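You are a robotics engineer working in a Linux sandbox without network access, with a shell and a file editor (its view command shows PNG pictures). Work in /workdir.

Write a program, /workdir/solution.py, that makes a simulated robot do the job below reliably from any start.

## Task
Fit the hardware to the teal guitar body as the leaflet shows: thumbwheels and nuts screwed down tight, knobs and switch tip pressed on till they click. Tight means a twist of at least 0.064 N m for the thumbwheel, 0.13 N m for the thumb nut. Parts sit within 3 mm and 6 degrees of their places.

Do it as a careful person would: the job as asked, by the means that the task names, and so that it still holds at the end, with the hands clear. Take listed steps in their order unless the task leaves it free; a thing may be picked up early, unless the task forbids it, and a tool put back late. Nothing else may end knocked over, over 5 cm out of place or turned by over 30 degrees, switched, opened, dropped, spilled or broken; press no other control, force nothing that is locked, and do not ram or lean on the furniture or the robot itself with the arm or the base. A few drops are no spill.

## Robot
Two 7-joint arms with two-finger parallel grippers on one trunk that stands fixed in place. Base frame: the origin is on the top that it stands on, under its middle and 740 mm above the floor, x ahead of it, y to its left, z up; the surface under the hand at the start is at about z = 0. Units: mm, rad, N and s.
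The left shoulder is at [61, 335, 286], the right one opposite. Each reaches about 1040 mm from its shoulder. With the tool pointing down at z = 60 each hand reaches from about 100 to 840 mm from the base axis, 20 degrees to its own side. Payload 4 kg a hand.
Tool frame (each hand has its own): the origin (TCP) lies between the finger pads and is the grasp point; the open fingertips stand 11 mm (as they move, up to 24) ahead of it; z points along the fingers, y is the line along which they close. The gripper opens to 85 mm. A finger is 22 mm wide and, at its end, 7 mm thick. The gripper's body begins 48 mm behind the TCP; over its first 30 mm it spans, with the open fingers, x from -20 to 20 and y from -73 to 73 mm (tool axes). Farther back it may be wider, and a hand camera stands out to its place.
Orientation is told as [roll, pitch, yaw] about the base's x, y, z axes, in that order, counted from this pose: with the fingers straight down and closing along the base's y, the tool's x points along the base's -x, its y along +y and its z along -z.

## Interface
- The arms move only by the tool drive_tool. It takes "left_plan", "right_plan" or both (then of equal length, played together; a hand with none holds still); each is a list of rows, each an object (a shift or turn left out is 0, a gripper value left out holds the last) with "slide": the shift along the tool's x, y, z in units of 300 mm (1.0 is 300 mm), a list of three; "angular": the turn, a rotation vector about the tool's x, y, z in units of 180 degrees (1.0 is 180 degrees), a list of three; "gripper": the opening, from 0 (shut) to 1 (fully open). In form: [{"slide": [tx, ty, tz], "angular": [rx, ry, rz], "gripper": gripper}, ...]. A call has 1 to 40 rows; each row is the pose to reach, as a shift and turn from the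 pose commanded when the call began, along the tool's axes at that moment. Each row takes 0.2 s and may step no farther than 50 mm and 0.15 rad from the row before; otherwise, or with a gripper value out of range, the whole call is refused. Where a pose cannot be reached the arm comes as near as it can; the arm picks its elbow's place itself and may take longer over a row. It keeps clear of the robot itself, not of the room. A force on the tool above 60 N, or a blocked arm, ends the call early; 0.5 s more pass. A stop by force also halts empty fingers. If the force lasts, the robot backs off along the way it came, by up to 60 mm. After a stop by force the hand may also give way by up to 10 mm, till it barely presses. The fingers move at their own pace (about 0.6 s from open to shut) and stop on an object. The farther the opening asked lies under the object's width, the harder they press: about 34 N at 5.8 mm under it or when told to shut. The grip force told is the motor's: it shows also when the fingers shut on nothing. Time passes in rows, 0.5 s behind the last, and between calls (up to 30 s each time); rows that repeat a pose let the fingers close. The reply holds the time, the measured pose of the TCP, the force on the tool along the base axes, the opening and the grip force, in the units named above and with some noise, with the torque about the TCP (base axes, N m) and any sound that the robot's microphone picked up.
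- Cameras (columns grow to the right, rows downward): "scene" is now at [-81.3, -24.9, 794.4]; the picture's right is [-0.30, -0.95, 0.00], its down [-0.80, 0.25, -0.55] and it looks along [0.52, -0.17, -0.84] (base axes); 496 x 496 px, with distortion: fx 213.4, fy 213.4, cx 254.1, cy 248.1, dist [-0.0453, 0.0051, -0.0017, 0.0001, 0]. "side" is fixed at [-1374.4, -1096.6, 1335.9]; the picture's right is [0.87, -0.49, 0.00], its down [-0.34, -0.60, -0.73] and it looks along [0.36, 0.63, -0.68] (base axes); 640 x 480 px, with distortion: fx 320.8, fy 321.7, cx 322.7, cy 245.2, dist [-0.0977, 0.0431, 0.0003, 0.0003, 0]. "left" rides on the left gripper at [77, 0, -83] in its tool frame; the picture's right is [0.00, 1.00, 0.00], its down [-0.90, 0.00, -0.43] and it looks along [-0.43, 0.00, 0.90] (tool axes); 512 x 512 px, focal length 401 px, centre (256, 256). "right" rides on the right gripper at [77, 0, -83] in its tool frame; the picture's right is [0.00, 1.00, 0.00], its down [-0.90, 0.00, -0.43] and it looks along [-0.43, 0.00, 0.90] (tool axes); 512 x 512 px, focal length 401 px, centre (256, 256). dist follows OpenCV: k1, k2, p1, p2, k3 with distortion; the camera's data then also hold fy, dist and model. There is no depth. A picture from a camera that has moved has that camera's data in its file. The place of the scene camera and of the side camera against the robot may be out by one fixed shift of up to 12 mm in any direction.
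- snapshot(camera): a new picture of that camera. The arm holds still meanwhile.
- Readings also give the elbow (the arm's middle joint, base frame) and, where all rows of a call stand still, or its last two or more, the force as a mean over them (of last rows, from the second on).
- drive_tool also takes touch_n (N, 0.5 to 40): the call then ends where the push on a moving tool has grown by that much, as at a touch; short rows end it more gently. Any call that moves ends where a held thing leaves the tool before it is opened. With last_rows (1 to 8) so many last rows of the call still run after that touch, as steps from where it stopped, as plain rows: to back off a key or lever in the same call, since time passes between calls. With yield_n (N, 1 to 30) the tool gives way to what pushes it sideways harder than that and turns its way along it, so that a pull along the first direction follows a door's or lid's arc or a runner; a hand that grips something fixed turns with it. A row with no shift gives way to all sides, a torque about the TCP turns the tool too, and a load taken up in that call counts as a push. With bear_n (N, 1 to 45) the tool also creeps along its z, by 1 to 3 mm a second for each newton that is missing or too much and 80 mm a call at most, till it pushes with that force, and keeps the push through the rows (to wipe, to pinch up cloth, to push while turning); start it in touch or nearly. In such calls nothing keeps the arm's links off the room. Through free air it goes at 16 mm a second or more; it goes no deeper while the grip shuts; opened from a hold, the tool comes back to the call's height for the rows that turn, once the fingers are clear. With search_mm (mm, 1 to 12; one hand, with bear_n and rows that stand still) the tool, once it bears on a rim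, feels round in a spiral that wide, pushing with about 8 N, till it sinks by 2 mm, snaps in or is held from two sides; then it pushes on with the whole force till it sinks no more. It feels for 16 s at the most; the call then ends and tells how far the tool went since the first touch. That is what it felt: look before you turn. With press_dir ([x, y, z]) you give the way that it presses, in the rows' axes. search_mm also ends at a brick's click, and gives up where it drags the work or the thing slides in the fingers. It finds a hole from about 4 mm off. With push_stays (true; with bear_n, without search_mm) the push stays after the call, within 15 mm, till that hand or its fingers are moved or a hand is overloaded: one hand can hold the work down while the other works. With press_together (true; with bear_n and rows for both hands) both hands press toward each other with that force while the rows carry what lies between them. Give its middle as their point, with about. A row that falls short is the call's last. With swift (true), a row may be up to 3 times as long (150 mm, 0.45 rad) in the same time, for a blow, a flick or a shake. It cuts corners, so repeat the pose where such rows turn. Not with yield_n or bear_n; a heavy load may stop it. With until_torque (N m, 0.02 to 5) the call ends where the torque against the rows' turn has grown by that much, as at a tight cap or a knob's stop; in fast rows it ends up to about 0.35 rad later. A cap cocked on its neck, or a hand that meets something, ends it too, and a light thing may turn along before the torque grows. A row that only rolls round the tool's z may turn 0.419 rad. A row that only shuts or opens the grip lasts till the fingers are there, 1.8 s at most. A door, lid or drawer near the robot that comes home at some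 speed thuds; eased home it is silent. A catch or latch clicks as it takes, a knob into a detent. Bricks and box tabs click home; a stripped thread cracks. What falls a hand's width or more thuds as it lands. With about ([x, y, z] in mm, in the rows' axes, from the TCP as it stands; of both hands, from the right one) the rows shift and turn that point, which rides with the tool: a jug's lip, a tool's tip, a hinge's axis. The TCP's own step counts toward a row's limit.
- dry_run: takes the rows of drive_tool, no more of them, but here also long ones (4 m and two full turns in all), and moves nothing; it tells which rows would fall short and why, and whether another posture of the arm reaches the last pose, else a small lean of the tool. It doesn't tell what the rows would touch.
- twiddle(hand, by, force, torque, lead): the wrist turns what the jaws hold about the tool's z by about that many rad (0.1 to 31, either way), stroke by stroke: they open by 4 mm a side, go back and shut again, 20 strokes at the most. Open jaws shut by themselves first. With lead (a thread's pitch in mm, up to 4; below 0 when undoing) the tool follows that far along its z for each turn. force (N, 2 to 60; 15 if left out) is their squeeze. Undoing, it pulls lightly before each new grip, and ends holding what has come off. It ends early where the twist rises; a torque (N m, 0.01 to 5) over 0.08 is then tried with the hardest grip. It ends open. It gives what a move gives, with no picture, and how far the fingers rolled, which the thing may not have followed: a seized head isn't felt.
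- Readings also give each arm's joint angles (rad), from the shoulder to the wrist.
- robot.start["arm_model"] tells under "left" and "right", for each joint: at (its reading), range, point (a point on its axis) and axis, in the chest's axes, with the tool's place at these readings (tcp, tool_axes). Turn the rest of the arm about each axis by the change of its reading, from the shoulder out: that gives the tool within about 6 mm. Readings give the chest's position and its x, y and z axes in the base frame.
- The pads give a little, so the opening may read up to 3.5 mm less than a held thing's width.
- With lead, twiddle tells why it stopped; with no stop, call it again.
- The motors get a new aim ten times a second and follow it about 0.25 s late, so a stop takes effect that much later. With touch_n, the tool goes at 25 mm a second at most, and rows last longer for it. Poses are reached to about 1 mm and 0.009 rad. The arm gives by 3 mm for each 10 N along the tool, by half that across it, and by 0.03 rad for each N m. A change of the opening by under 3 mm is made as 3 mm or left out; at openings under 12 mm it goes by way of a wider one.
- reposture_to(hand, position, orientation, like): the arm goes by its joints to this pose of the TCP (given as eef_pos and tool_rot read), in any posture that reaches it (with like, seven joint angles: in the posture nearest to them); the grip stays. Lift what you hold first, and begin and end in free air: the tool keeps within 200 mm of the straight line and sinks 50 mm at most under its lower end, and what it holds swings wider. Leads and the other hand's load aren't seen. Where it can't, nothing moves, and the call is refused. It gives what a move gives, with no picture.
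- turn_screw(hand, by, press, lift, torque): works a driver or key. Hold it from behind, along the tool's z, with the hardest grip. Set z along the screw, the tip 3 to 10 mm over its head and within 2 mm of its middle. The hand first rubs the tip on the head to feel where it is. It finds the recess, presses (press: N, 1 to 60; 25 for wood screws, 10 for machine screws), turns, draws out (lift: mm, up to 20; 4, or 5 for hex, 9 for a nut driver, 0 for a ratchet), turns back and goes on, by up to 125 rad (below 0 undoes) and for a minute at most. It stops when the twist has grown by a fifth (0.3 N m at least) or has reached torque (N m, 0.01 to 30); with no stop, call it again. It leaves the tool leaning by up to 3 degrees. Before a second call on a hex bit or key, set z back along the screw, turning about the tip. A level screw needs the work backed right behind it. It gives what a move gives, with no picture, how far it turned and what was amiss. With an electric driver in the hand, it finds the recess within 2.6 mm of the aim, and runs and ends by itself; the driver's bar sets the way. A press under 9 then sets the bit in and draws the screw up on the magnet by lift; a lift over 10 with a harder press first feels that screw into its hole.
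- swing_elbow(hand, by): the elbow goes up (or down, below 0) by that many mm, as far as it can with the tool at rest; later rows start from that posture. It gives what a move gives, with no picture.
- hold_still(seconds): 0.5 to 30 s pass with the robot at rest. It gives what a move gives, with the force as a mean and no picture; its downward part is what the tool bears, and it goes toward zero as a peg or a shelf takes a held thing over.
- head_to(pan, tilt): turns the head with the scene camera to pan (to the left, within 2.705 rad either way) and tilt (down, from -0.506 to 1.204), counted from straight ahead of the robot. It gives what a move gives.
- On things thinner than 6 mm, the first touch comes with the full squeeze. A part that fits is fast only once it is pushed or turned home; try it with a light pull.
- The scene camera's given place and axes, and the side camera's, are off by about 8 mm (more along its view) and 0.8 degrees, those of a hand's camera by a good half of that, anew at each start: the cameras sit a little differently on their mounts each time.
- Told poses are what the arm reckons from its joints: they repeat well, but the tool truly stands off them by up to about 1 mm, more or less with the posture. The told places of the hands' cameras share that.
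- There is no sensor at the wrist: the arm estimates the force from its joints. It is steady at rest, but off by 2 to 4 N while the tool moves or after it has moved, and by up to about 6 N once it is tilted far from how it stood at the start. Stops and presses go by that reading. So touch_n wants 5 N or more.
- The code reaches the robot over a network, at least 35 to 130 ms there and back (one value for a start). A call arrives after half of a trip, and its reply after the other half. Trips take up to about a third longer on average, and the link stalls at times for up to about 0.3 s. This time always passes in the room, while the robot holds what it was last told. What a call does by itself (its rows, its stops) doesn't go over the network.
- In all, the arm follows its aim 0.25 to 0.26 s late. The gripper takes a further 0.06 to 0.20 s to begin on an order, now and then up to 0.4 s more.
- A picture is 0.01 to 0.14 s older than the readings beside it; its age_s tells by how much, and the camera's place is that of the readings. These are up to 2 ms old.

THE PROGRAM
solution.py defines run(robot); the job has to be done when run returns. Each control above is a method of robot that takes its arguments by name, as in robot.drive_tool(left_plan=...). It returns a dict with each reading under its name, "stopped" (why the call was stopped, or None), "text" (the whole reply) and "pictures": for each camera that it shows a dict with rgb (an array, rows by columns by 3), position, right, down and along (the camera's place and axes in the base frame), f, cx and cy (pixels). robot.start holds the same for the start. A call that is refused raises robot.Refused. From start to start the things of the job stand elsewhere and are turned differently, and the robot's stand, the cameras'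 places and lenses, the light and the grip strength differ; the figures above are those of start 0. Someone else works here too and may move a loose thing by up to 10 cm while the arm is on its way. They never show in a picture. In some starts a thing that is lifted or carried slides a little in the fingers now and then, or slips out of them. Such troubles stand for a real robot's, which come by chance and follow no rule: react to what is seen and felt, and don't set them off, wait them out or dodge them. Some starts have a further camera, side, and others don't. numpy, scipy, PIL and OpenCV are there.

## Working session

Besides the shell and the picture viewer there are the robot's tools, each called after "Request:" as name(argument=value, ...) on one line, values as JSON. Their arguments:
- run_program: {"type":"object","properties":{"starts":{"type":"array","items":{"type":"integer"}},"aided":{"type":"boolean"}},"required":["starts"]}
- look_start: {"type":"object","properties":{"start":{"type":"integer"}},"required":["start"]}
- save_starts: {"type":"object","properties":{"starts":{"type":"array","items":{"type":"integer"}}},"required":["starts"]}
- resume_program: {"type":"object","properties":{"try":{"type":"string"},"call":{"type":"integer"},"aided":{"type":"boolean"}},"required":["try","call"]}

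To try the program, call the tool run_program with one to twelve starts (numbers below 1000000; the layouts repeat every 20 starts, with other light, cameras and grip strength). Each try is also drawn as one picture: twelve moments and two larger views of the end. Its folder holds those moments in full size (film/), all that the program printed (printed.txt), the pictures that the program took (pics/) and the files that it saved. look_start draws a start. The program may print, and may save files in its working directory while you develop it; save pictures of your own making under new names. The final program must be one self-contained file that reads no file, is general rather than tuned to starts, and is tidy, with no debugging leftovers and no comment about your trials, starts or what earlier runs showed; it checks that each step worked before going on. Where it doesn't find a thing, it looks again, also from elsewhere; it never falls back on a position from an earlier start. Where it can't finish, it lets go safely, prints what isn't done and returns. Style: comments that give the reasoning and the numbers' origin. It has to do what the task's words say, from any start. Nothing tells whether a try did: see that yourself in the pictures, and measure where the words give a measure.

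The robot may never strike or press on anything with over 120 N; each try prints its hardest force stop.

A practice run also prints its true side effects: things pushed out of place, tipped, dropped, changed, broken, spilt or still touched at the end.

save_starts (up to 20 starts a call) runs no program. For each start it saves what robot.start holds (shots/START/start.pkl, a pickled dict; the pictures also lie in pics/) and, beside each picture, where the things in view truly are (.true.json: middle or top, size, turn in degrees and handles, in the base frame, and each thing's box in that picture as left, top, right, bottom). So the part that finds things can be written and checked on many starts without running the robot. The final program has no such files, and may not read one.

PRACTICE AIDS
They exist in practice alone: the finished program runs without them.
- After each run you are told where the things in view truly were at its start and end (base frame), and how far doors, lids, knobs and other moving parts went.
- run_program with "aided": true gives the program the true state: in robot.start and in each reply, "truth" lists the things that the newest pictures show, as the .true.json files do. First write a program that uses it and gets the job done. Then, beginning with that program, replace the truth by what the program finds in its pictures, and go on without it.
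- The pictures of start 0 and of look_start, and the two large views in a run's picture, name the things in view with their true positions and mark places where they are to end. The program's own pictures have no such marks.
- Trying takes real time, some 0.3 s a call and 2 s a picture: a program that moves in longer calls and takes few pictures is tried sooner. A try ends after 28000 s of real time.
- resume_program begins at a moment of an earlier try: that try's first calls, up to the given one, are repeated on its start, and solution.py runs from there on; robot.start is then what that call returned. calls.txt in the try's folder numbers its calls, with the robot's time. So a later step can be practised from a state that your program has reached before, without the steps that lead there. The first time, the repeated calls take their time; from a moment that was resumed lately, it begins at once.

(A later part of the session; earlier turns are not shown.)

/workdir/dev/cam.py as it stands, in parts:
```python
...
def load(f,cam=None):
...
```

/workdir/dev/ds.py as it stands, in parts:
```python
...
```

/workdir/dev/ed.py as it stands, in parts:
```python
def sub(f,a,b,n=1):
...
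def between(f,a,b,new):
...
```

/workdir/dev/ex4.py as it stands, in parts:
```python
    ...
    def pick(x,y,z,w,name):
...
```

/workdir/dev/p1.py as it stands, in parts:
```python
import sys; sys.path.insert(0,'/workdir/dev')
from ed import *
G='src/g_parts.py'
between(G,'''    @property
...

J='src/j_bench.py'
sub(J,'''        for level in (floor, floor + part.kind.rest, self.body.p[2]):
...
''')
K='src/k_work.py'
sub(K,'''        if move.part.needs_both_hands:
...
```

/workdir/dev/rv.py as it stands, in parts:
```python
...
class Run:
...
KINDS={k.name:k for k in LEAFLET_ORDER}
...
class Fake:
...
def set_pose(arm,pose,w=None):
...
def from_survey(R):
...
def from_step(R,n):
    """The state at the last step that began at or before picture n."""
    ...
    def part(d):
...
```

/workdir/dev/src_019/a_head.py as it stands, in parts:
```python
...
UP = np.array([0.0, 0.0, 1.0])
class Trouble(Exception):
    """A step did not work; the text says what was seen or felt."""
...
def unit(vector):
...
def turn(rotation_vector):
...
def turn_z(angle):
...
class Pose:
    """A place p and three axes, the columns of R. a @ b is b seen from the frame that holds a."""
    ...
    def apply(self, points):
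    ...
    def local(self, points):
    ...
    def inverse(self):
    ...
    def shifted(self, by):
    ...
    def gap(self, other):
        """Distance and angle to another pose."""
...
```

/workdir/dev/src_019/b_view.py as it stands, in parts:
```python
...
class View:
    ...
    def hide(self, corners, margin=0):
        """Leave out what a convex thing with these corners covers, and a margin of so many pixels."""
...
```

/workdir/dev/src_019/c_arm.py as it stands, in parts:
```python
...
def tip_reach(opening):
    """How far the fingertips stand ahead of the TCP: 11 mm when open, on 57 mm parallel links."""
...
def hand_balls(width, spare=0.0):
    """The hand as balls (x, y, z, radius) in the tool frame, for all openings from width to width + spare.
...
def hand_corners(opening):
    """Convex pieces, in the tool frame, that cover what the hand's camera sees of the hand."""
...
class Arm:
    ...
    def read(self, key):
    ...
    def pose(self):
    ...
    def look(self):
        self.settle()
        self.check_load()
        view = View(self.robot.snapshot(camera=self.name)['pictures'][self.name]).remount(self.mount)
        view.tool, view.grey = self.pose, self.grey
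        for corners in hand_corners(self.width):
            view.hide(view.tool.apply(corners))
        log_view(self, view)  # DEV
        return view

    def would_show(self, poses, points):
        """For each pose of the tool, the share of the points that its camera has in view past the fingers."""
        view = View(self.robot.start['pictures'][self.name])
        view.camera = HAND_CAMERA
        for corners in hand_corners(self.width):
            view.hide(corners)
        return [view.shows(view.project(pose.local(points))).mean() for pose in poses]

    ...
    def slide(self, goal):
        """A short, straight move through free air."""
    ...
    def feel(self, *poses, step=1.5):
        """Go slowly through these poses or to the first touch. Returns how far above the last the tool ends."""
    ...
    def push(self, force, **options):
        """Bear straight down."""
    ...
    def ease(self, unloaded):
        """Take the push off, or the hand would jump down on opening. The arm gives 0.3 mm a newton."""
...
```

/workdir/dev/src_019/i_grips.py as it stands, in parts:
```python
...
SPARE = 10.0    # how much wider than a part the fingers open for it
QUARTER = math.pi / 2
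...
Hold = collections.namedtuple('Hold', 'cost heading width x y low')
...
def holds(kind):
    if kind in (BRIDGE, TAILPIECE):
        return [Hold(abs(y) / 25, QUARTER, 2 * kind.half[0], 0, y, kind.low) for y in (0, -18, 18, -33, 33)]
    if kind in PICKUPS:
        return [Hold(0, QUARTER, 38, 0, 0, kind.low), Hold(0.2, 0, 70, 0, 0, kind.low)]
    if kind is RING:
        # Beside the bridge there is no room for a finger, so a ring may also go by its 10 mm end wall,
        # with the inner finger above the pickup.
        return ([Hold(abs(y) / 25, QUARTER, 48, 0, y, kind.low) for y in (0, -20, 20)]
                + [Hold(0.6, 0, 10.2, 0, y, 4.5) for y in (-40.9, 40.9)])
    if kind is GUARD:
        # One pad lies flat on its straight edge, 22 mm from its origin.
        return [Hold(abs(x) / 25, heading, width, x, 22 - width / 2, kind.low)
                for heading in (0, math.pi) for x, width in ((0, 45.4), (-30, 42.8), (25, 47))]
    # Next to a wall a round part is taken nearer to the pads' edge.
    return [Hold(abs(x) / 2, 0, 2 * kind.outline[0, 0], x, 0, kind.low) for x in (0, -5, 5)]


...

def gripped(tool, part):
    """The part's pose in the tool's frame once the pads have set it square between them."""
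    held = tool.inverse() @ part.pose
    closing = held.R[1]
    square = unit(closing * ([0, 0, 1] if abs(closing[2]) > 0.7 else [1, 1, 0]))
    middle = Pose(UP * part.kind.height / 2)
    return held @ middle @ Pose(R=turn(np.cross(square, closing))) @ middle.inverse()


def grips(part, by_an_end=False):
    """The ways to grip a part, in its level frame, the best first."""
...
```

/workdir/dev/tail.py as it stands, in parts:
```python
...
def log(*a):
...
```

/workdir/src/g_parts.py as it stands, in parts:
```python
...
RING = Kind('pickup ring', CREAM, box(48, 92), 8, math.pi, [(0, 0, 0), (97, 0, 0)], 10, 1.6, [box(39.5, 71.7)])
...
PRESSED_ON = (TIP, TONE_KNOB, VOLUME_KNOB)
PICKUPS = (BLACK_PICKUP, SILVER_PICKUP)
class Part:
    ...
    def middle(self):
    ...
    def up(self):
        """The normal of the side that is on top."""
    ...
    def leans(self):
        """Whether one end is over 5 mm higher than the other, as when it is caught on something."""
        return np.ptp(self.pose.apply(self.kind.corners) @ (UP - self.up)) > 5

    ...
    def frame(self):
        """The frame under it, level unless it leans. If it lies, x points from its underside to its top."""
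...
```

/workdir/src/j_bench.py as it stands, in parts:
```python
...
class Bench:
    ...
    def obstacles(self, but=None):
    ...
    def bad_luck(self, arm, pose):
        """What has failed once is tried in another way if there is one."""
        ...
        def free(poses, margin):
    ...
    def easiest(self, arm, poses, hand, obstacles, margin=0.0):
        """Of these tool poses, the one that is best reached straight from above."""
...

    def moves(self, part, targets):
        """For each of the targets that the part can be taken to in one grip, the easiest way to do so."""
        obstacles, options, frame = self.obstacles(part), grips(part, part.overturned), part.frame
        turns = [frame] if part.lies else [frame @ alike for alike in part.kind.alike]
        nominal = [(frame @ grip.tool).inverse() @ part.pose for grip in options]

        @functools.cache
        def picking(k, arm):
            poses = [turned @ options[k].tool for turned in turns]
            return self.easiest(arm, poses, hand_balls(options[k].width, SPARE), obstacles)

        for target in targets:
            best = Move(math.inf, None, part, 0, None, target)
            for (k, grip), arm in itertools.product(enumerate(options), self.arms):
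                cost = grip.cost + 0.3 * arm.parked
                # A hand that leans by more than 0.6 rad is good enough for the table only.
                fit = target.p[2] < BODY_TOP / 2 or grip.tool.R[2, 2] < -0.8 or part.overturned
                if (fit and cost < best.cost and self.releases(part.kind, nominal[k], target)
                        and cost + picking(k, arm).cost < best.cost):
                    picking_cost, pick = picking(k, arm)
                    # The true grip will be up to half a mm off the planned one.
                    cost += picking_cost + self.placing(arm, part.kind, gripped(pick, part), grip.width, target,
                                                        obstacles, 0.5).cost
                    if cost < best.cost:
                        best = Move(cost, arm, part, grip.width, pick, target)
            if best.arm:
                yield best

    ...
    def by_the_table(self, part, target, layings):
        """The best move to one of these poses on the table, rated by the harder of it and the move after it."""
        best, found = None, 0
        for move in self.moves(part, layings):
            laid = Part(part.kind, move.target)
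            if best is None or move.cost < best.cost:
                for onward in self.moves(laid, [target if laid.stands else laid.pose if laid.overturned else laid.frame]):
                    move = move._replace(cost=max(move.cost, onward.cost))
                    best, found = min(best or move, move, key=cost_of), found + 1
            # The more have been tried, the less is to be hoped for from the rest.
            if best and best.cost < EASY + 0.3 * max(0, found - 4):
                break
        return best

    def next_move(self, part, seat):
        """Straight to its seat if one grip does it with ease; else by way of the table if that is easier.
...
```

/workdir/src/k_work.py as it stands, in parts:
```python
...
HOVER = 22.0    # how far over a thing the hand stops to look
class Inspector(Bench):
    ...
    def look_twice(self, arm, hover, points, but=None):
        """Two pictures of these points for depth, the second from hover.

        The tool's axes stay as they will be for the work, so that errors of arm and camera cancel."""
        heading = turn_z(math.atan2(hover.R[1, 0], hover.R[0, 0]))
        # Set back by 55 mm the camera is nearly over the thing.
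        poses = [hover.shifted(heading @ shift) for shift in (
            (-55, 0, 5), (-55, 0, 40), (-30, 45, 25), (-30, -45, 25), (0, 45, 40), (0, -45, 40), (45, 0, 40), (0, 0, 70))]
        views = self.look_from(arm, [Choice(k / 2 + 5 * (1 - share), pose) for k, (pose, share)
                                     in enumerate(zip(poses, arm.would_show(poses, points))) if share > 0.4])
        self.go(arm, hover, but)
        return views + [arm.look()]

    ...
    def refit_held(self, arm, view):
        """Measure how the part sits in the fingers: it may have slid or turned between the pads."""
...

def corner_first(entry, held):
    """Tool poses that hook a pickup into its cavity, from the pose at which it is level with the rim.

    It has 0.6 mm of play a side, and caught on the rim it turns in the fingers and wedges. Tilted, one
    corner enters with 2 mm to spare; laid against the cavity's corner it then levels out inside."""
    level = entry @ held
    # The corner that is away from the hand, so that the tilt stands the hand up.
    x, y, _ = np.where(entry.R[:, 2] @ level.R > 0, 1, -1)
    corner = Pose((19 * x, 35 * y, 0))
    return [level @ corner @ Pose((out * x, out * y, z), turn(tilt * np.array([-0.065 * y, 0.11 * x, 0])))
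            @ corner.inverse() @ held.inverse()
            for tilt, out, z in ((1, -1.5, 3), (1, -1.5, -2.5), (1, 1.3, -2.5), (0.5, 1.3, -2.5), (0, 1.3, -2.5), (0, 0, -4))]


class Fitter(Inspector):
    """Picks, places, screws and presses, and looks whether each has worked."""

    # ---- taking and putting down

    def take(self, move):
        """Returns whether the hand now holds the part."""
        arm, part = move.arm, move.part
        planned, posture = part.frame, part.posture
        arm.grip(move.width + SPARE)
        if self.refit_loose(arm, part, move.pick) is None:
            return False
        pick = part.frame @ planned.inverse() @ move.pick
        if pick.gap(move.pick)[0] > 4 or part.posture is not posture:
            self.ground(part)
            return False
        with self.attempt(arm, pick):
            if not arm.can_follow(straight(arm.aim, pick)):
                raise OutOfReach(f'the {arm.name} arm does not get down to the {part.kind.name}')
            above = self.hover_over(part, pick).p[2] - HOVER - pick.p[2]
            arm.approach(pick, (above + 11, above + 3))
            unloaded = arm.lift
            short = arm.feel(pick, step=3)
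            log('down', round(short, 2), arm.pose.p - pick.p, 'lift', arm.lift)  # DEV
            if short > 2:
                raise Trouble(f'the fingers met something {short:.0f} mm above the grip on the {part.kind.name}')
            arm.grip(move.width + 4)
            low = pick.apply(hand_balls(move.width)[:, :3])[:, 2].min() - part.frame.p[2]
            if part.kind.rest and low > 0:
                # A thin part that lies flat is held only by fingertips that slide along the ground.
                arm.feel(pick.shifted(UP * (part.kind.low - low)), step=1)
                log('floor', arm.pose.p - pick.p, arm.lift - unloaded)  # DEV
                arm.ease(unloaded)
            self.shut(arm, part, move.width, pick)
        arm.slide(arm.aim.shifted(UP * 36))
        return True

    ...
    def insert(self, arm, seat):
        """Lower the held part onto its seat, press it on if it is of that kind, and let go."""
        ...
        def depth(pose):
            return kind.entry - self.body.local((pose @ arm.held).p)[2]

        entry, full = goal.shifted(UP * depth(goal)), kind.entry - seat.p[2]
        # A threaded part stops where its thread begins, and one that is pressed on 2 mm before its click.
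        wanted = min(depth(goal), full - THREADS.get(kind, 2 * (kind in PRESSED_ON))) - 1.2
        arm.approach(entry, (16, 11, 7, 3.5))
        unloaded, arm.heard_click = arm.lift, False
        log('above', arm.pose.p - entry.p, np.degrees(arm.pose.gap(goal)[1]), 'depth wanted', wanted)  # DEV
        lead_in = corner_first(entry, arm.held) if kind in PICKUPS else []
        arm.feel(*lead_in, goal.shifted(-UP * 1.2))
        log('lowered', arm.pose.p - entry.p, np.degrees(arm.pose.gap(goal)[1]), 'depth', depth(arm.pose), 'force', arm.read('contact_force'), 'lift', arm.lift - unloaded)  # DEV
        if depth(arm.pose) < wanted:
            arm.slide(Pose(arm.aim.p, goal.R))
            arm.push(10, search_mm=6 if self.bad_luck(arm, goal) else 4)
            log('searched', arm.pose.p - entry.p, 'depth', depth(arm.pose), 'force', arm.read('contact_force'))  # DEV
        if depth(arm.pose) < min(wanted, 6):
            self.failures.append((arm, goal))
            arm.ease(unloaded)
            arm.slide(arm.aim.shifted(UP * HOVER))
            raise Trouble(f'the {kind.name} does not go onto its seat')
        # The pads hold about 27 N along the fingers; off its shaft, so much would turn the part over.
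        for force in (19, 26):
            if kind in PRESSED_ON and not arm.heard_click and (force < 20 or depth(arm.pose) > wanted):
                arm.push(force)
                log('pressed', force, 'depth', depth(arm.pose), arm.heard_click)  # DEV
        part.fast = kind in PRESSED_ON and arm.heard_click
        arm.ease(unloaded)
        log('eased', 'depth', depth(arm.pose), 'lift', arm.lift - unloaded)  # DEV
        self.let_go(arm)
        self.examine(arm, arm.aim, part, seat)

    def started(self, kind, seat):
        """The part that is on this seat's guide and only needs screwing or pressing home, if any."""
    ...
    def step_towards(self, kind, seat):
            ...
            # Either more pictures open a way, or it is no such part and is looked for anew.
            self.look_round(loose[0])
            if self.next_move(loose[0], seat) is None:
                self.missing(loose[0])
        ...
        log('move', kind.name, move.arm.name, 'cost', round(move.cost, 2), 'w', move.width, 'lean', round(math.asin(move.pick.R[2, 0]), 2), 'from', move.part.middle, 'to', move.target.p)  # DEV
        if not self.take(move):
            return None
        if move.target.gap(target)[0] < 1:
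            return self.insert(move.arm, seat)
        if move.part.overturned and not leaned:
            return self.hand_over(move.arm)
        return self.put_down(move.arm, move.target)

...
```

```bash
cd /workdir; cat > dev/p2.py <<'EOF'
import sys; sys.path.insert(0,'/workdir/dev')
from ed import *
K='src/k_work.py'; I='src/i_grips.py'; J='src/j_bench.py'; C='src/c_arm.py'
sub(K,'''        if move.part.overturned and not leaned:
''','''        if passing:
''')
sub(K,'''        if not self.take(move):
            return None
''','''        passing = move.target is move.part.pose
        if not self.take(move):
            return None
''')
sub(K,'''        planned, posture = part.frame, part.posture
''','''        planned, bearing = part.frame, (part.posture, part.leans)
''')
sub(K,'''        if pick.gap(move.pick)[0] > 4 or part.posture is not posture:
''','''        distance, angle = pick.gap(move.pick)
        if distance > 4 or angle > 0.1 or (part.posture, part.leans) != bearing:
''')
sub(K,'''            low = pick.apply(hand_balls(move.width)[:, :3])[:, 2].min() - part.frame.p[2]
            if part.kind.rest and low > 0:
''','''            low = part.frame.local(pick.apply(hand_balls(move.width)[:, :3]))[:, 2].min()
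            if part.kind.rest and low > 0 and not part.leans:
''')
sub(I,'''                + [Hold(0.6, 0, 10.2, 0, y, 4.5) for y in (-40.9, 40.9)])''','''                + [Hold(0.6 + abs(x) / 10, 0, 10.2, x, y, 4.5) for x in (0, -9, 9) for y in (-40.9, 40.9)]
                + [Hold(2, QUARTER, 4.3, x, y, 4.5) for x in (-21.9, 21.9) for y in (-20, 20)])''')
EOF
python dev/p2.py
cat > dev/t_lean.py <<'EOF'
import sys; sys.path.insert(0,'/workdir/dev')
from rv import *
for name,n in (('019_start48',119),('019_start50',138),('019_start51',149)):
    R=Run(name); b=from_step(R,n)
    for p in b.parts:
        if p.kind is b.kind and p.seat is None and p.middle[2]>40:
            t=time.time(); print(name,p.kind.name,p.middle,'leans',p.leans,np.degrees(Rotation.from_matrix(b.body.R.T@p.pose.R).as_rotvec()), 'started',b.started(b.kind,b.seat) is p)
            m=b.next_move(p,b.seat)
            print('   ',m and (m.arm.name,round(m.cost,2),m.width,p.pose.local(m.pick.p),m.pick.R[:,2],m.target.p),round(time.time()-t,1))
            obs=b.obstacles(p); free=[]
            for g in grips(p):
                for a in b.arms:
                    c=b.easiest(a,[p.frame@al@g.tool for al in p.kind.alike],hand_balls(g.width,SPARE),obs)
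                    if c.pose is not None: free.append((round(c.cost+g.cost,1),a.name,g.width,g.tool.p.round(0).tolist()))
            print('   ',len(free),sorted(free)[:5])
EOF
python dev/t_lean.py
```

```text
019_start48 pickup ring [343.69 -86.84  55.55] leans True [6.9  0.31 0.72] started False
    None 170.6
    108 [(np.float64(0.7), 'left', 10.2, [0.0, 41.0, 29.0]), (np.float64(0.7), 'right', 10.2, [0.0, -41.0, 29.0]), (np.float64(1.3), 'left', 10.2, [-1.0, 41.0, 30.0]), (np.float64(1.3), 'left', 10.2, [1.0, 41.0, 30.0]), (np.float64(1.3), 'right', 10.2, [-1.0, -41.0, 30.0])]
019_start50 pickup ring [ 294.45 -137.84   55.75] leans True [ 7.14 -0.12  0.39] started True
    None 189.4
    93 [(np.float64(0.6), 'left', 10.2, [0.0, 41.0, 29.0]), (np.float64(0.9), 'right', 10.2, [0.0, -41.0, 29.0]), (np.float64(1.3), 'left', 10.2, [-1.0, 41.0, 30.0]), (np.float64(1.3), 'left', 10.2, [1.0, 41.0, 30.0]), (np.float64(1.3), 'right', 10.2, [-1.0, -41.0, 30.0])]
019_start51 pickguard [ 278.58 -119.61   56.32] leans True [-14.61  -3.83   1.99] started False
    None 1.5
    0 []
```

```bash
cd /workdir; cat > dev/p3.py <<'EOF'
import sys; sys.path.insert(0,'/workdir/dev')
from ed import *
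K='src/k_work.py'; I='src/i_grips.py'; J='src/j_bench.py'; C='src/c_arm.py'
sub(I,'''def gripped(tool, part):''','''def levelled(tool, width):
    """The tool turned about its fingertips till both are as low as the lower one was."""
    tips, closing = Pose(UP * tip_reach(width)), tool.R[:, 1]
    axes = turn(math.asin(closing[2]) * unit(np.cross(UP, closing))) @ tool.R
    return Pose((tool @ tips).p - UP * width / 2 * abs(closing[2]), axes) @ tips.inverse()


def gripped(tool, part):''')
sub(J,'''    def moves(self, part, targets):
        """For each of the targets that the part can be taken to in one grip, the easiest way to do so."""
        obstacles, options, frame = self.obstacles(part), grips(part, part.overturned), part.frame
''','''    def moves(self, part, targets, but=None):
        """For each of the targets that the part can be taken to in one grip, the easiest way to do so."""
        obstacles, options, frame = self.obstacles(but or part), grips(part, part.overturned), part.frame
''')
sub(J,'''            poses = [turned @ options[k].tool for turned in turns]
''','''            poses = [turned @ options[k].tool for turned in turns]
            poses += [levelled(pose, options[k].width) for pose in poses * part.leans]
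''')
sub(J,'''                for onward in self.moves(laid, [target if laid.stands else laid.pose if laid.overturned else laid.frame]):''',
'''                after = target if laid.stands else laid.pose if laid.overturned else laid.frame
                for onward in self.moves(laid, [after], part):''')
sub('src/g_parts.py','return np.ptp(self.pose.apply(self.kind.corners) @ (UP - self.up)) > 5','return bool(np.ptp(self.pose.apply(self.kind.corners) @ (UP - self.up)) > 5)')
sub('dev/t_lean.py','''[p.frame@al@g.tool for al in p.kind.alike]''','''[f(p.frame@al@g.tool) for al in p.kind.alike for f in (lambda x:x,lambda x:levelled(x,g.width))]''')
EOF
python dev/p3.py; python dev/t_lean.py
```

```text
019_start48 pickup ring [343.69 -86.84  55.55] leans True [6.9  0.31 0.72] started False
    ('right', np.float64(2.9), 10.2, array([ 0.  , 40.9 , 28.69]), array([ 0.12,  0.01, -0.99]), array([240.  , 180.07,   2.  ])) 0.9
    127 [(np.float64(0.7), 'left', 10.2, [0.0, 41.0, 29.0]), (np.float64(0.7), 'right', 10.2, [0.0, -41.0, 29.0]), (np.float64(1.3), 'left', 10.2, [-1.0, 41.0, 30.0]), (np.float64(1.3), 'left', 10.2, [1.0, 41.0, 30.0]), (np.float64(1.3), 'right', 10.2, [-1.0, -41.0, 30.0])]
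019_start50 pickup ring [ 294.45 -137.84   55.75] leans True [ 7.14 -0.12  0.39] started True
    ('right', np.float64(2.92), 10.2, array([-0.  , 43.83, 27.88]), array([ 0., -0., -1.]), array([204.  , 130.57,   2.  ])) 0.9
    115 [(np.float64(0.6), 'left', 10.2, [0.0, 41.0, 29.0]), (np.float64(0.7), 'right', 10.2, [0.0, -41.0, 29.0]), (np.float64(1.2), 'right', 10.2, [0.0, 41.0, 29.0]), (np.float64(1.3), 'left', 10.2, [-1.0, 41.0, 30.0]), (np.float64(1.3), 'left', 10.2, [1.0, 41.0, 30.0])]
019_start51 pickguard [ 278.58 -119.61   56.32] leans True [-14.61  -3.83   1.99] started False
    ('right', np.float64(4.86), 42.8, array([-30.38,  -3.6 ,  17.21]), array([ 0.  , -0.06, -1.  ]), array([252.  , 230.07,   2.  ])) 12.2
    24 [(np.float64(2.7), 'left', 42.8, [-30.0, 1.0, 23.0]), (np.float64(2.7), 'right', 42.8, [-30.0, 1.0, 23.0]), (np.float64(3.1), 'left', 42.8, [-32.0, 1.0, 25.0]), (np.float64(3.4), 'right', 42.8, [-32.0, 1.0, 25.0]), (np.float64(3.5), 'left', 42.8, [-28.0, 1.0, 25.0])]
```

```bash
cd /workdir; cat > dev/p4.py <<'EOF'
import sys; sys.path.insert(0,'/workdir/dev')
from ed import *
K='src/k_work.py'; I='src/i_grips.py'; J='src/j_bench.py'; C='src/c_arm.py'
between(K,'def corner_first(entry, held):','class Fitter(Inspector):','''def corner_first(kind, entry, held):
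    """Tool poses that hook a pickup into its cavity or a ring over its pickup, from where their rims are level.

    They have 0.6 mm of play a side, and caught on a rim they turn in the fingers and wedge. Tilted, one
    corner enters with 2 mm to spare; laid against its mate it then guides the rest as the part levels out."""
    level, side = entry @ held, -1 if kind is RING else 1
    # The corner that is away from the hand, so that the tilt lifts the hand and stands it up.
    x, y, _ = np.where(level.local(entry.apply(-UP * 100)) < 0, 1, -1)
    corner = Pose((19 * x, 35 * y, 0))
    steps = (1, -1.5, 3), (1, -1.5, -2.5), (1, 1.3, -2.5), (0.5, 1.3, -2.5), (0, 1.3, -2.5), (0, 0, -4)
    return [level @ corner @ Pose((side * out * x, side * out * y, z), turn(tilt * np.array([-0.065 * y, 0.11 * x, 0])))
            @ corner.inverse() @ held.inverse() for tilt, out, z in steps]


''')
between(K,'''        lead_in = corner_first(entry, arm.held)''','''        # The pads hold about 27 N''','''        lead_in = corner_first(kind, entry, arm.held) if kind in (*PICKUPS, RING) else []
        arm.feel(*lead_in, goal.shifted(-UP * 1.2))
        log('lowered', arm.pose.p - entry.p, np.degrees(arm.pose.gap(goal)[1]), 'depth', depth(arm.pose), 'force', arm.read('contact_force'), 'lift', arm.lift - unloaded)  # DEV
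        # What is 5 mm into its guide finds the rest of the way by itself.
        if depth(arm.pose) < min(wanted, 5):
            arm.slide(Pose(arm.aim.p, goal.R))
            arm.push(10, search_mm=6 if self.bad_luck(arm, goal) else 4)
            log('searched', arm.pose.p - entry.p, 'depth', depth(arm.pose), 'force', arm.read('contact_force'))  # DEV
            if kind.period:
                # The hand also sinks if a long part is caught at one end and turns between the pads.
                self.refit_held(arm, arm.look())
            if depth(arm.pose) < min(wanted, 5) or (arm.pose @ arm.held).R[2, 2] < math.cos(0.08):
                self.failures.append((arm, goal))
                arm.ease(unloaded)
                arm.slide(arm.aim.shifted(UP * HOVER))
                raise Trouble(f'the {kind.name} does not go onto its seat')
''')
sub(K,'''        part.fast = kind in PRESSED_ON and arm.heard_click
        arm.ease(unloaded)
''','''        arm.ease(unloaded)
        part.fast = kind in PRESSED_ON and arm.heard_click
''')
sub(C,'''        for corners in hand_corners(self.width):
            view.hide(corners)
        return [''','''        load = [self.held.apply(corners) for corners in self.load.kind.blocks] if self.load else []
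        for corners in hand_corners(self.width) + load:
            view.hide(corners)
        return [''')
sub(C,'the share of the points that its camera has in view past the fingers."""','the share of the points that its camera has in view past fingers and load."""')
EOF
python dev/p4.py; grep -n -B3 -A12 "^ *[0-9]* #14[5-9] " runs/019_start51/log.txt | cut -c1-220 | sed -n 1,30p; python dev/t_f.py 019_start51 147 149
```

```text
279-  2179 #143 found pickguard [ 389.31 -415.32   15.5 ] -1.06   0.98
280-  2179 #143 --- pickguard [ 82. -72.   6.]
281-  2179 #143 move pickguard right cost 3.46 w 42.8 lean -0.15 from [ 389.31 -415.32   15.5 ] to [ 277.2  -118.77   51.34]
282:  2204 #145 loose pickguard at [ 388.75 -415.49   14.79] off [-0.56 -0.17 -0.71] 0.01 match 0.91 paint 1.0
283:  2208 #145 down 0.47 [ 0.   -0.07  0.47] lift 1.3
284:  2212 #145 shut 42.4 of 42.8 moved [ 0.   -0.07  0.57] lift 1.3
285:  2224 #147 held pickguard [0.15 0.73 0.59] [-0.21 -0.05 -0.09] [0.93] | [0.13 0.74 0.65] [-0.33 -0.07 -0.08] [0.93] |
286:  2224 #147 body off [ 1.   -0.38  0.49] 0.37 match [0.77 0.57] points 1044
287:  2228 #147 above [-0.28 -0.35  2.95] 0.35 depth wanted 6.3
288:  2230 #147        drive_tool {'touch_n': 7} -> stopped in row 7 (right hand): the force on the tool changed by as much as was asked; the commanded pose now lies on the row's line, as far along as the tool got | stop
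289:  2232 #147 lowered [-0.28  0.25 -1.35] 0.35 depth 1.44 force [-0.5  2.6  1.9] lift 0.9
290:  2238 #147        drive_tool {'bear_n': 10, 'press_dir': [0.14850907784770556, 7.746146866014332e-09, 0.9889110444306018], 'search_mm': 4} -> stopped in row 5 (right hand): it sank and bears again, or is held from t
291:  2239 #147 searched [-0.28  2.65 -7.55] depth 7.23 force [0.8 2.6 0.8]
292:  2239 #147 eased depth 7.23 lift -0.2
293:  2254 #149 body off [-0.62  0.25 -0.14] -0.15 match [0.74 0.61] points 1358
294:  2254 #149       wider [0.68 0.39 3.6 ] [-4.15 14.52 -0.31] [0.63 0.62] [0.85 0.93]
295:  2254 #149 seat pickguard off [0.82 0.63 3.19] angle 15.2 match [0.85 0.93]
296:  2254 #149 --- pickguard [ 82. -72.   6.]
297-  2292 #156 seek pickguard [(0.91, 278.0, -120.0, 54.0), (0.88, 278.0, -120.0, 50.0), (0.54, 277.0, -119.0, 48.0)]
298-  2292 #156 found pickguard [ 277.86 -119.7    53.96] -1.53   0.91
299-  2292 #156 TROUBLE no hand had room to take a pickguard
300-  2298 #156 --- pickguard [ 82. -72.   6.]
301-  2321 #158 body off [-0.31 -0.74  0.98] -0.16 match [0.63 0.36] points 417
302-  2321 #158       wider [ 0.4  -0.53  1.69] [-4.03 14.26  0.06] [0.7 0.6] [0.89 0.9 ]
303-  2321 #158 seat pickguard off [0.88 0.99 3.24] angle 15.0 match [0.89 0.9 ]
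304-  2321 #158 --- pickguard [ 82. -72.   6.]
305-  2369 #165 seek pickguard [(0.75, 279.0, -119.0, 56.0), (0.5, 277.0, -112.0, 48.0), (0.45, 273.0, -126.0, 49.0)]
306-  2412 #169 seek pickguard [(0.75, 278.0, -120.0, 55.0), (0.49, 277.0, -111.0, 50.0), (0.49, 277.0, -111.0, 50.0)]
307-  2438 #173 seek pickguard [(0.74, 278.0, -120.0, 54.0), (0.5, 278.0, -128.0, 50.0), (0.5, 277.0, -111.0, 50.0)]
308-  2466 #177 seek pickguard [(0.76, 278.0, -120.0, 54.0), (0.54, 278.0, -124.0, 51.0), (0.5, 277.0, -111.0, 51.0)]
```

View /workdir/dev/v/m.png

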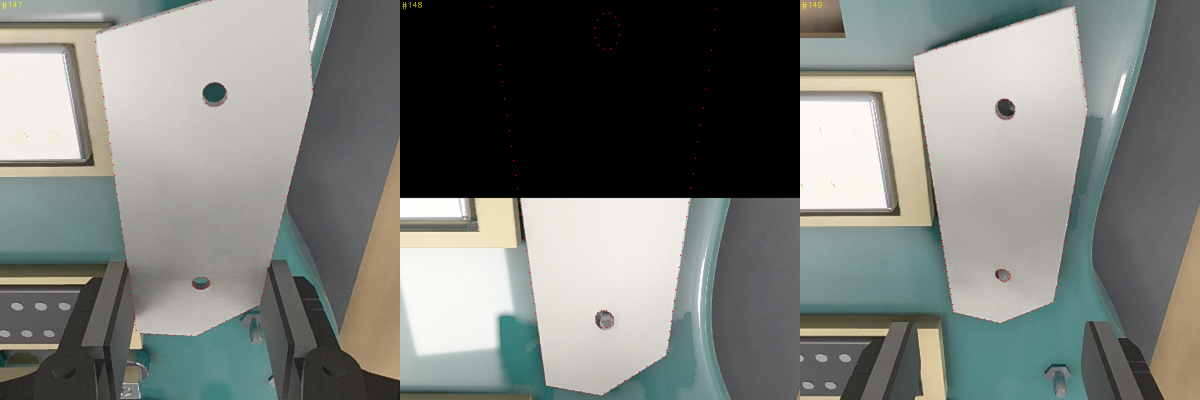

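```bash
cd /workdir; cat > dev/t_show.py <<'EOF'
import sys; sys.path.insert(0,'/workdir/dev')
from rv import *
for name in ('019_start51','019_start42','019_start59'):
    R=Run(name); b=from_survey(R); seen=set()
    for n,m in R.meta.items():
        if m['load'] and R.meta.get(n-1,{}).get('load')==m['load'] and R.meta.get(n+1,{}).get('load') is None:
            k=KINDS[m['load']]; a=b.arms[m['arm']=='right']; a.load=Part(k,Pose()); a.held=Pose(*m['held']); hover=Pose(*m['tool']); set_pose(a,hover,m['w'])
            at=hover@a.held; seat=min(k.seats,key=lambda s:np.linalg.norm((b.body@s).p[:2]-at.p[:2]))
            if (k.name,round(m['w']/4)) in seen: continue
            seen.add((k.name,round(m['w']/4)))
            pts=(b.body@seat).apply(k.corners); heading=turn_z(math.atan2(hover.R[1,0],hover.R[0,0]))
            poses=[hover.shifted(heading@s) for s in ((-55,0,5),(-55,0,40),(-30,45,25),(-30,-45,25),(0,45,40),(0,-45,40),(45,0,40),(0,0,70))]
            new=np.array(a.would_show(poses,pts)); a.load=None; old=np.array(a.would_show(poses,pts))
            c=lambda s:np.argmin(np.arange(8)/2+5*(1-s))
            print(f'{k.name:14s} w{m["w"]:3.0f} lean {math.asin(hover.R[2,0]):5.2f}',old.round(1),c(old),new.round(1),c(new))
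EOF
python dev/t_show.py
```

```text
thumbwheel     w 18 lean  0.15 [1. 1. 1. 1. 1. 1. 1. 1.] 0 [1. 1. 1. 1. 1. 1. 0. 1.] 0
bridge         w 14 lean -0.15 [0.5 0.5 1.  1.  1.  1.  1.  1. ] 2 [0.  0.  1.  1.  1.  1.  0.  0.5] 2
spacer         w 16 lean -0.00 [1. 1. 1. 1. 1. 1. 1. 1.] 0 [1.  1.  1.  1.  1.  1.  0.7 1. ] 0
tailpiece      w 18 lean  0.00 [0.5 0.5 1.  0.9 0.5 0.5 1.  1. ] 2 [0.  0.  1.  0.9 0.5 0.5 0.  0.5] 2
thumb nut      w 19 lean -0.00 [1. 1. 1. 1. 1. 1. 1. 1.] 0 [1. 1. 1. 1. 1. 1. 0. 1.] 0
bridge pickup  w 70 lean -0.30 [0.8 0.5 1.  1.  1.  1.  1.  1. ] 2 [0.8 0.5 1.  1.  1.  1.  0.5 1. ] 2
neck pickup    w 38 lean -0.15 [0.5 0.5 1.  1.  1.  1.  1.  1. ] 2 [0.2 0.5 0.8 0.8 0.8 0.8 0.  0.5] 2
pickup ring    w 10 lean  0.00 [0.8 1.  1.  0.5 1.  0.5 0.8 1. ] 1 [0.8 1.  1.  0.5 0.9 0.5 0.1 0.5] 1
pickup ring    w 48 lean  0.01 [0.5 0.5 1.  1.  0.8 0.8 1.  1. ] 2 [0.4 0.  1.  1.  0.8 0.8 1.  1. ] 2
pickguard      w 42 lean -0.14 [0.5 0.5 0.5 0.5 0.8 0.8 1.  0.8] 0 [0.  0.  0.3 0.3 0.5 0.5 0.  0.2] 2
thumbwheel     w 18 lean  0.01 [1. 1. 1. 1. 1. 1. 1. 1.] 0 [1.  1.  1.  1.  1.  1.  0.2 1. ] 0
bridge         w 14 lean -0.30 [0.5 0.5 1.  1.  1.  1.  1.  1. ] 2 [0.  0.5 1.  1.  1.  1.  0.2 0.5] 2
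spacer         w 16 lean  0.00 [1. 1. 1. 1. 1. 1. 1. 1.] 0 [1.  1.  1.  1.  1.  1.  0.7 1. ] 0
tailpiece      w 18 lean -0.00 [0.5 0.5 0.9 1.  0.5 0.5 1.  1. ] 3 [0.  0.  0.9 1.  0.5 0.5 0.  0.5] 3
thumb nut      w 19 lean  0.00 [1. 1. 1. 1. 1. 1. 1. 1.] 0 [1. 1. 1. 1. 1. 1. 0. 1.] 0
bridge pickup  w 70 lean -0.01 [1. 1. 1. 1. 1. 1. 1. 1.] 0 [1.  1.  1.  1.  0.9 0.9 0.  1. ] 0
neck pickup    w 70 lean -0.30 [0.8 0.5 1.  1.  1.  1.  1.  1. ] 2 [0.8 0.5 1.  1.  1.  1.  0.5 1. ] 2
pickup ring    w 10 lean -0.15 [0.6 0.9 0.5 1.  0.5 1.  1.  1. ] 1 [0.6 0.9 0.5 1.  0.2 0.8 0.2 1. ] 1
pickguard      w 43 lean -0.00 [1.  1.  0.8 0.7 0.8 0.7 1.  1. ] 0 [0.7 0.7 0.5 0.5 0.5 0.5 0.  0.5] 0
switch ring    w 32 lean -0.00 [1. 1. 1. 1. 1. 1. 1. 1.] 0 [1. 1. 1. 1. 1. 1. 0. 1.] 0
switch tip     w 12 lean  0.15 [1. 1. 1. 1. 1. 1. 1. 1.] 0 [1. 1. 1. 1. 1. 1. 0. 1.] 0
tone knob      w 25 lean -0.00 [1. 1. 1. 1. 1. 1. 1. 1.] 0 [1.  1.  1.  1.  1.  1.  0.1 1. ] 0
volume knob    w 25 lean  0.00 [1. 1. 1. 1. 1. 1. 1. 1.] 0 [1. 1. 1. 1. 1. 1. 0. 1.] 0
thumbwheel     w 18 lean  0.00 [1. 1. 1. 1. 1. 1. 1. 1.] 0 [1.  1.  1.  1.  1.  1.  0.2 1. ] 0
bridge         w 14 lean -0.60 [0.5 0.5 1.  1.  1.  1.  1.  1. ] 2 [0.5 0.5 1.  1.  1.  1.  0.5 1. ] 2
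spacer         w 15 lean -0.15 [1. 1. 1. 1. 1. 1. 1. 1.] 0 [1. 1. 1. 1. 1. 1. 1. 1.] 0
tailpiece      w 18 lean  0.00 [0.5 0.5 1.  1.  0.5 0.5 1.  1. ] 2 [0.  0.  1.  1.  0.5 0.5 0.  0.5] 2
thumb nut      w 18 lean  0.00 [1. 1. 1. 1. 1. 1. 1. 1.] 0 [1. 1. 1. 1. 1. 1. 0. 1.] 0
bridge pickup  w 70 lean  0.01 [1. 1. 1. 1. 1. 1. 1. 1.] 0 [1.  1.  1.  1.  0.9 0.9 0.  1. ] 0
neck pickup    w 38 lean  0.00 [1.  1.  1.  1.  0.9 0.9 1.  1. ] 0 [0.8 1.  0.8 0.8 0.6 0.6 0.  0.5] 1
pickup ring    w 10 lean  0.00 [0.8 1.  0.5 1.  0.5 1.  0.8 1. ] 1 [0.8 1.  0.5 1.  0.5 1.  0.1 0.5] 1
pickup ring    w 48 lean  0.00 [0.5 0.5 0.5 0.5 1.  1.  1.  1. ] 4 [0.5 0.5 0.5 0.5 1.  1.  1.  1. ] 4
pickguard      w 43 lean  0.01 [1.  1.  0.8 0.7 0.8 0.7 1.  1. ] 0 [0.7 0.7 0.5 0.5 0.5 0.5 0.  0.5] 0
switch ring    w 32 lean -0.00 [1. 1. 1. 1. 1. 1. 1. 1.] 0 [1. 1. 1. 1. 1. 1. 0. 1.] 0
switch tip     w 12 lean -0.08 [1. 1. 1. 1. 1. 1. 1. 1.] 0 [1.  1.  1.  1.  1.  1.  0.4 1. ] 0
tone knob      w 25 lean -0.30 [1. 1. 1. 1. 1. 1. 1. 1.] 0 [1.  1.  1.  1.  1.  1.  0.8 1. ] 0
volume knob    w 25 lean  0.00 [1. 1. 1. 1. 1. 1. 1. 1.] 0 [1. 1. 1. 1. 1. 1. 0. 1.] 0
```

```bash
cd /workdir; sed -i 's/ if share > 0.4\])/ if share > 0.2])/' src/k_work.py; sed -n 237,252p runs/019_start50/log.txt | cut -c1-200; cat dev/t_v.py; python dev/t_v.py 019_start50 111 112 113 114 115 116
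```

```text
  1865 #108 --- pickup ring [0. 0. 0.]
  1865 #108 move pickup ring right cost 1.93 w 10.2 lean 0.0 from [ 362.56 -550.53    6.  ] to [ 298.06 -136.95   46.46]
  1878 #110 loose pickup ring at [ 362.55 -550.49    6.07] off [-0.    0.05  0.07] 0.0 match 0.96 paint 1.0
  1882 #110 down 0.33 [0.17 0.25 0.33] lift 0.7
  1885 #110 shut 9.9 of 10.2 moved [-0.03  0.15  0.43] lift 1.0
  1889 #110        drive_tool {} -> stopped in row 9 (right hand): the held thing left the tool; the commanded pose is now the measured one | stopped in row 9 (right hand): the held thing left the too
  1891 #110 TROUBLE the right arm was stopped on its way: stopped in row 9 (right hand): the held thing left the tool; the commanded pose is now the measured one
  1908 #112 seek pickup ring [(0.25, 116.0, -240.0, 5.0), (0.18, 116.0, -470.0, 5.0), (0.18, 116.0, -481.0, 5.0)]
  1933 #116 seek pickup ring [(0.28, 321.0, -624.0, 3.0), (0.27, 226.0, -624.0, 3.0), (0.26, 227.0, -662.0, 5.0)]
  1963 #120 seek pickup ring [(0.3, 231.0, -622.0, 6.0), (0.29, 321.0, -624.0, 2.0), (0.28, 225.0, -624.0, 1.0)]
  1990 #124 seek pickup ring [(0.28, 320.0, -623.0, -1.0), (0.28, 224.0, -624.0, -1.0), (0.27, 230.0, -622.0, 5.0)]
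  2025 #128 seek pickup ring [(0.28, 320.0, -623.0, -3.0), (0.28, 226.0, -622.0, 3.0), (0.27, 230.0, -622.0, 4.0)]
  2048 #131        swing_elbow {'hand': 'left', 'by': 300} -> None | left hand out of reach, approached as far as the arm can: row 1
  2056 #132 seek pickup ring [(0.28, 319.0, -623.0, -3.0), (0.27, 229.0, -622.0, 4.0), (0.26, 225.0, -623.0, 1.0)]
  2056 #132 --- pickup ring [0. 0. 0.]
  2056 #132 move pickup ring right cost 3.11 w 10.2 lean -0.15 from [ 286.01 -417.41    6.  ] to [ 298.06 -136.95   46.46]
import sys; sys.path.insert(0,'/workdir/dev')
from rv import *
R=Run(sys.argv[1]); ns=[int(a) for a in sys.argv[2:]]
ims=[]
for n in ns:
    v=R[n]; im=(255*(v.rgb[...,::-1]/255)**.75).astype(np.uint8).copy(); cv2.putText(im,f'#{n} {v.meta["arm"]} {v.tool.p.round()}',(3,14),0,0.5,(0,255,255),1); ims.append(im)
w=min(4,len(ims)); ims+=[ims[0]*0]*(-len(ims)%w)
im=np.vstack([np.hstack(ims[k:k+w]) for k in range(0,len(ims),w)])
if w==4: im=cv2.resize(im,None,fx=.8,fy=.8,interpolation=cv2.INTER_AREA)
cv2.imwrite('/workdir/dev/v/m.png',im)
```

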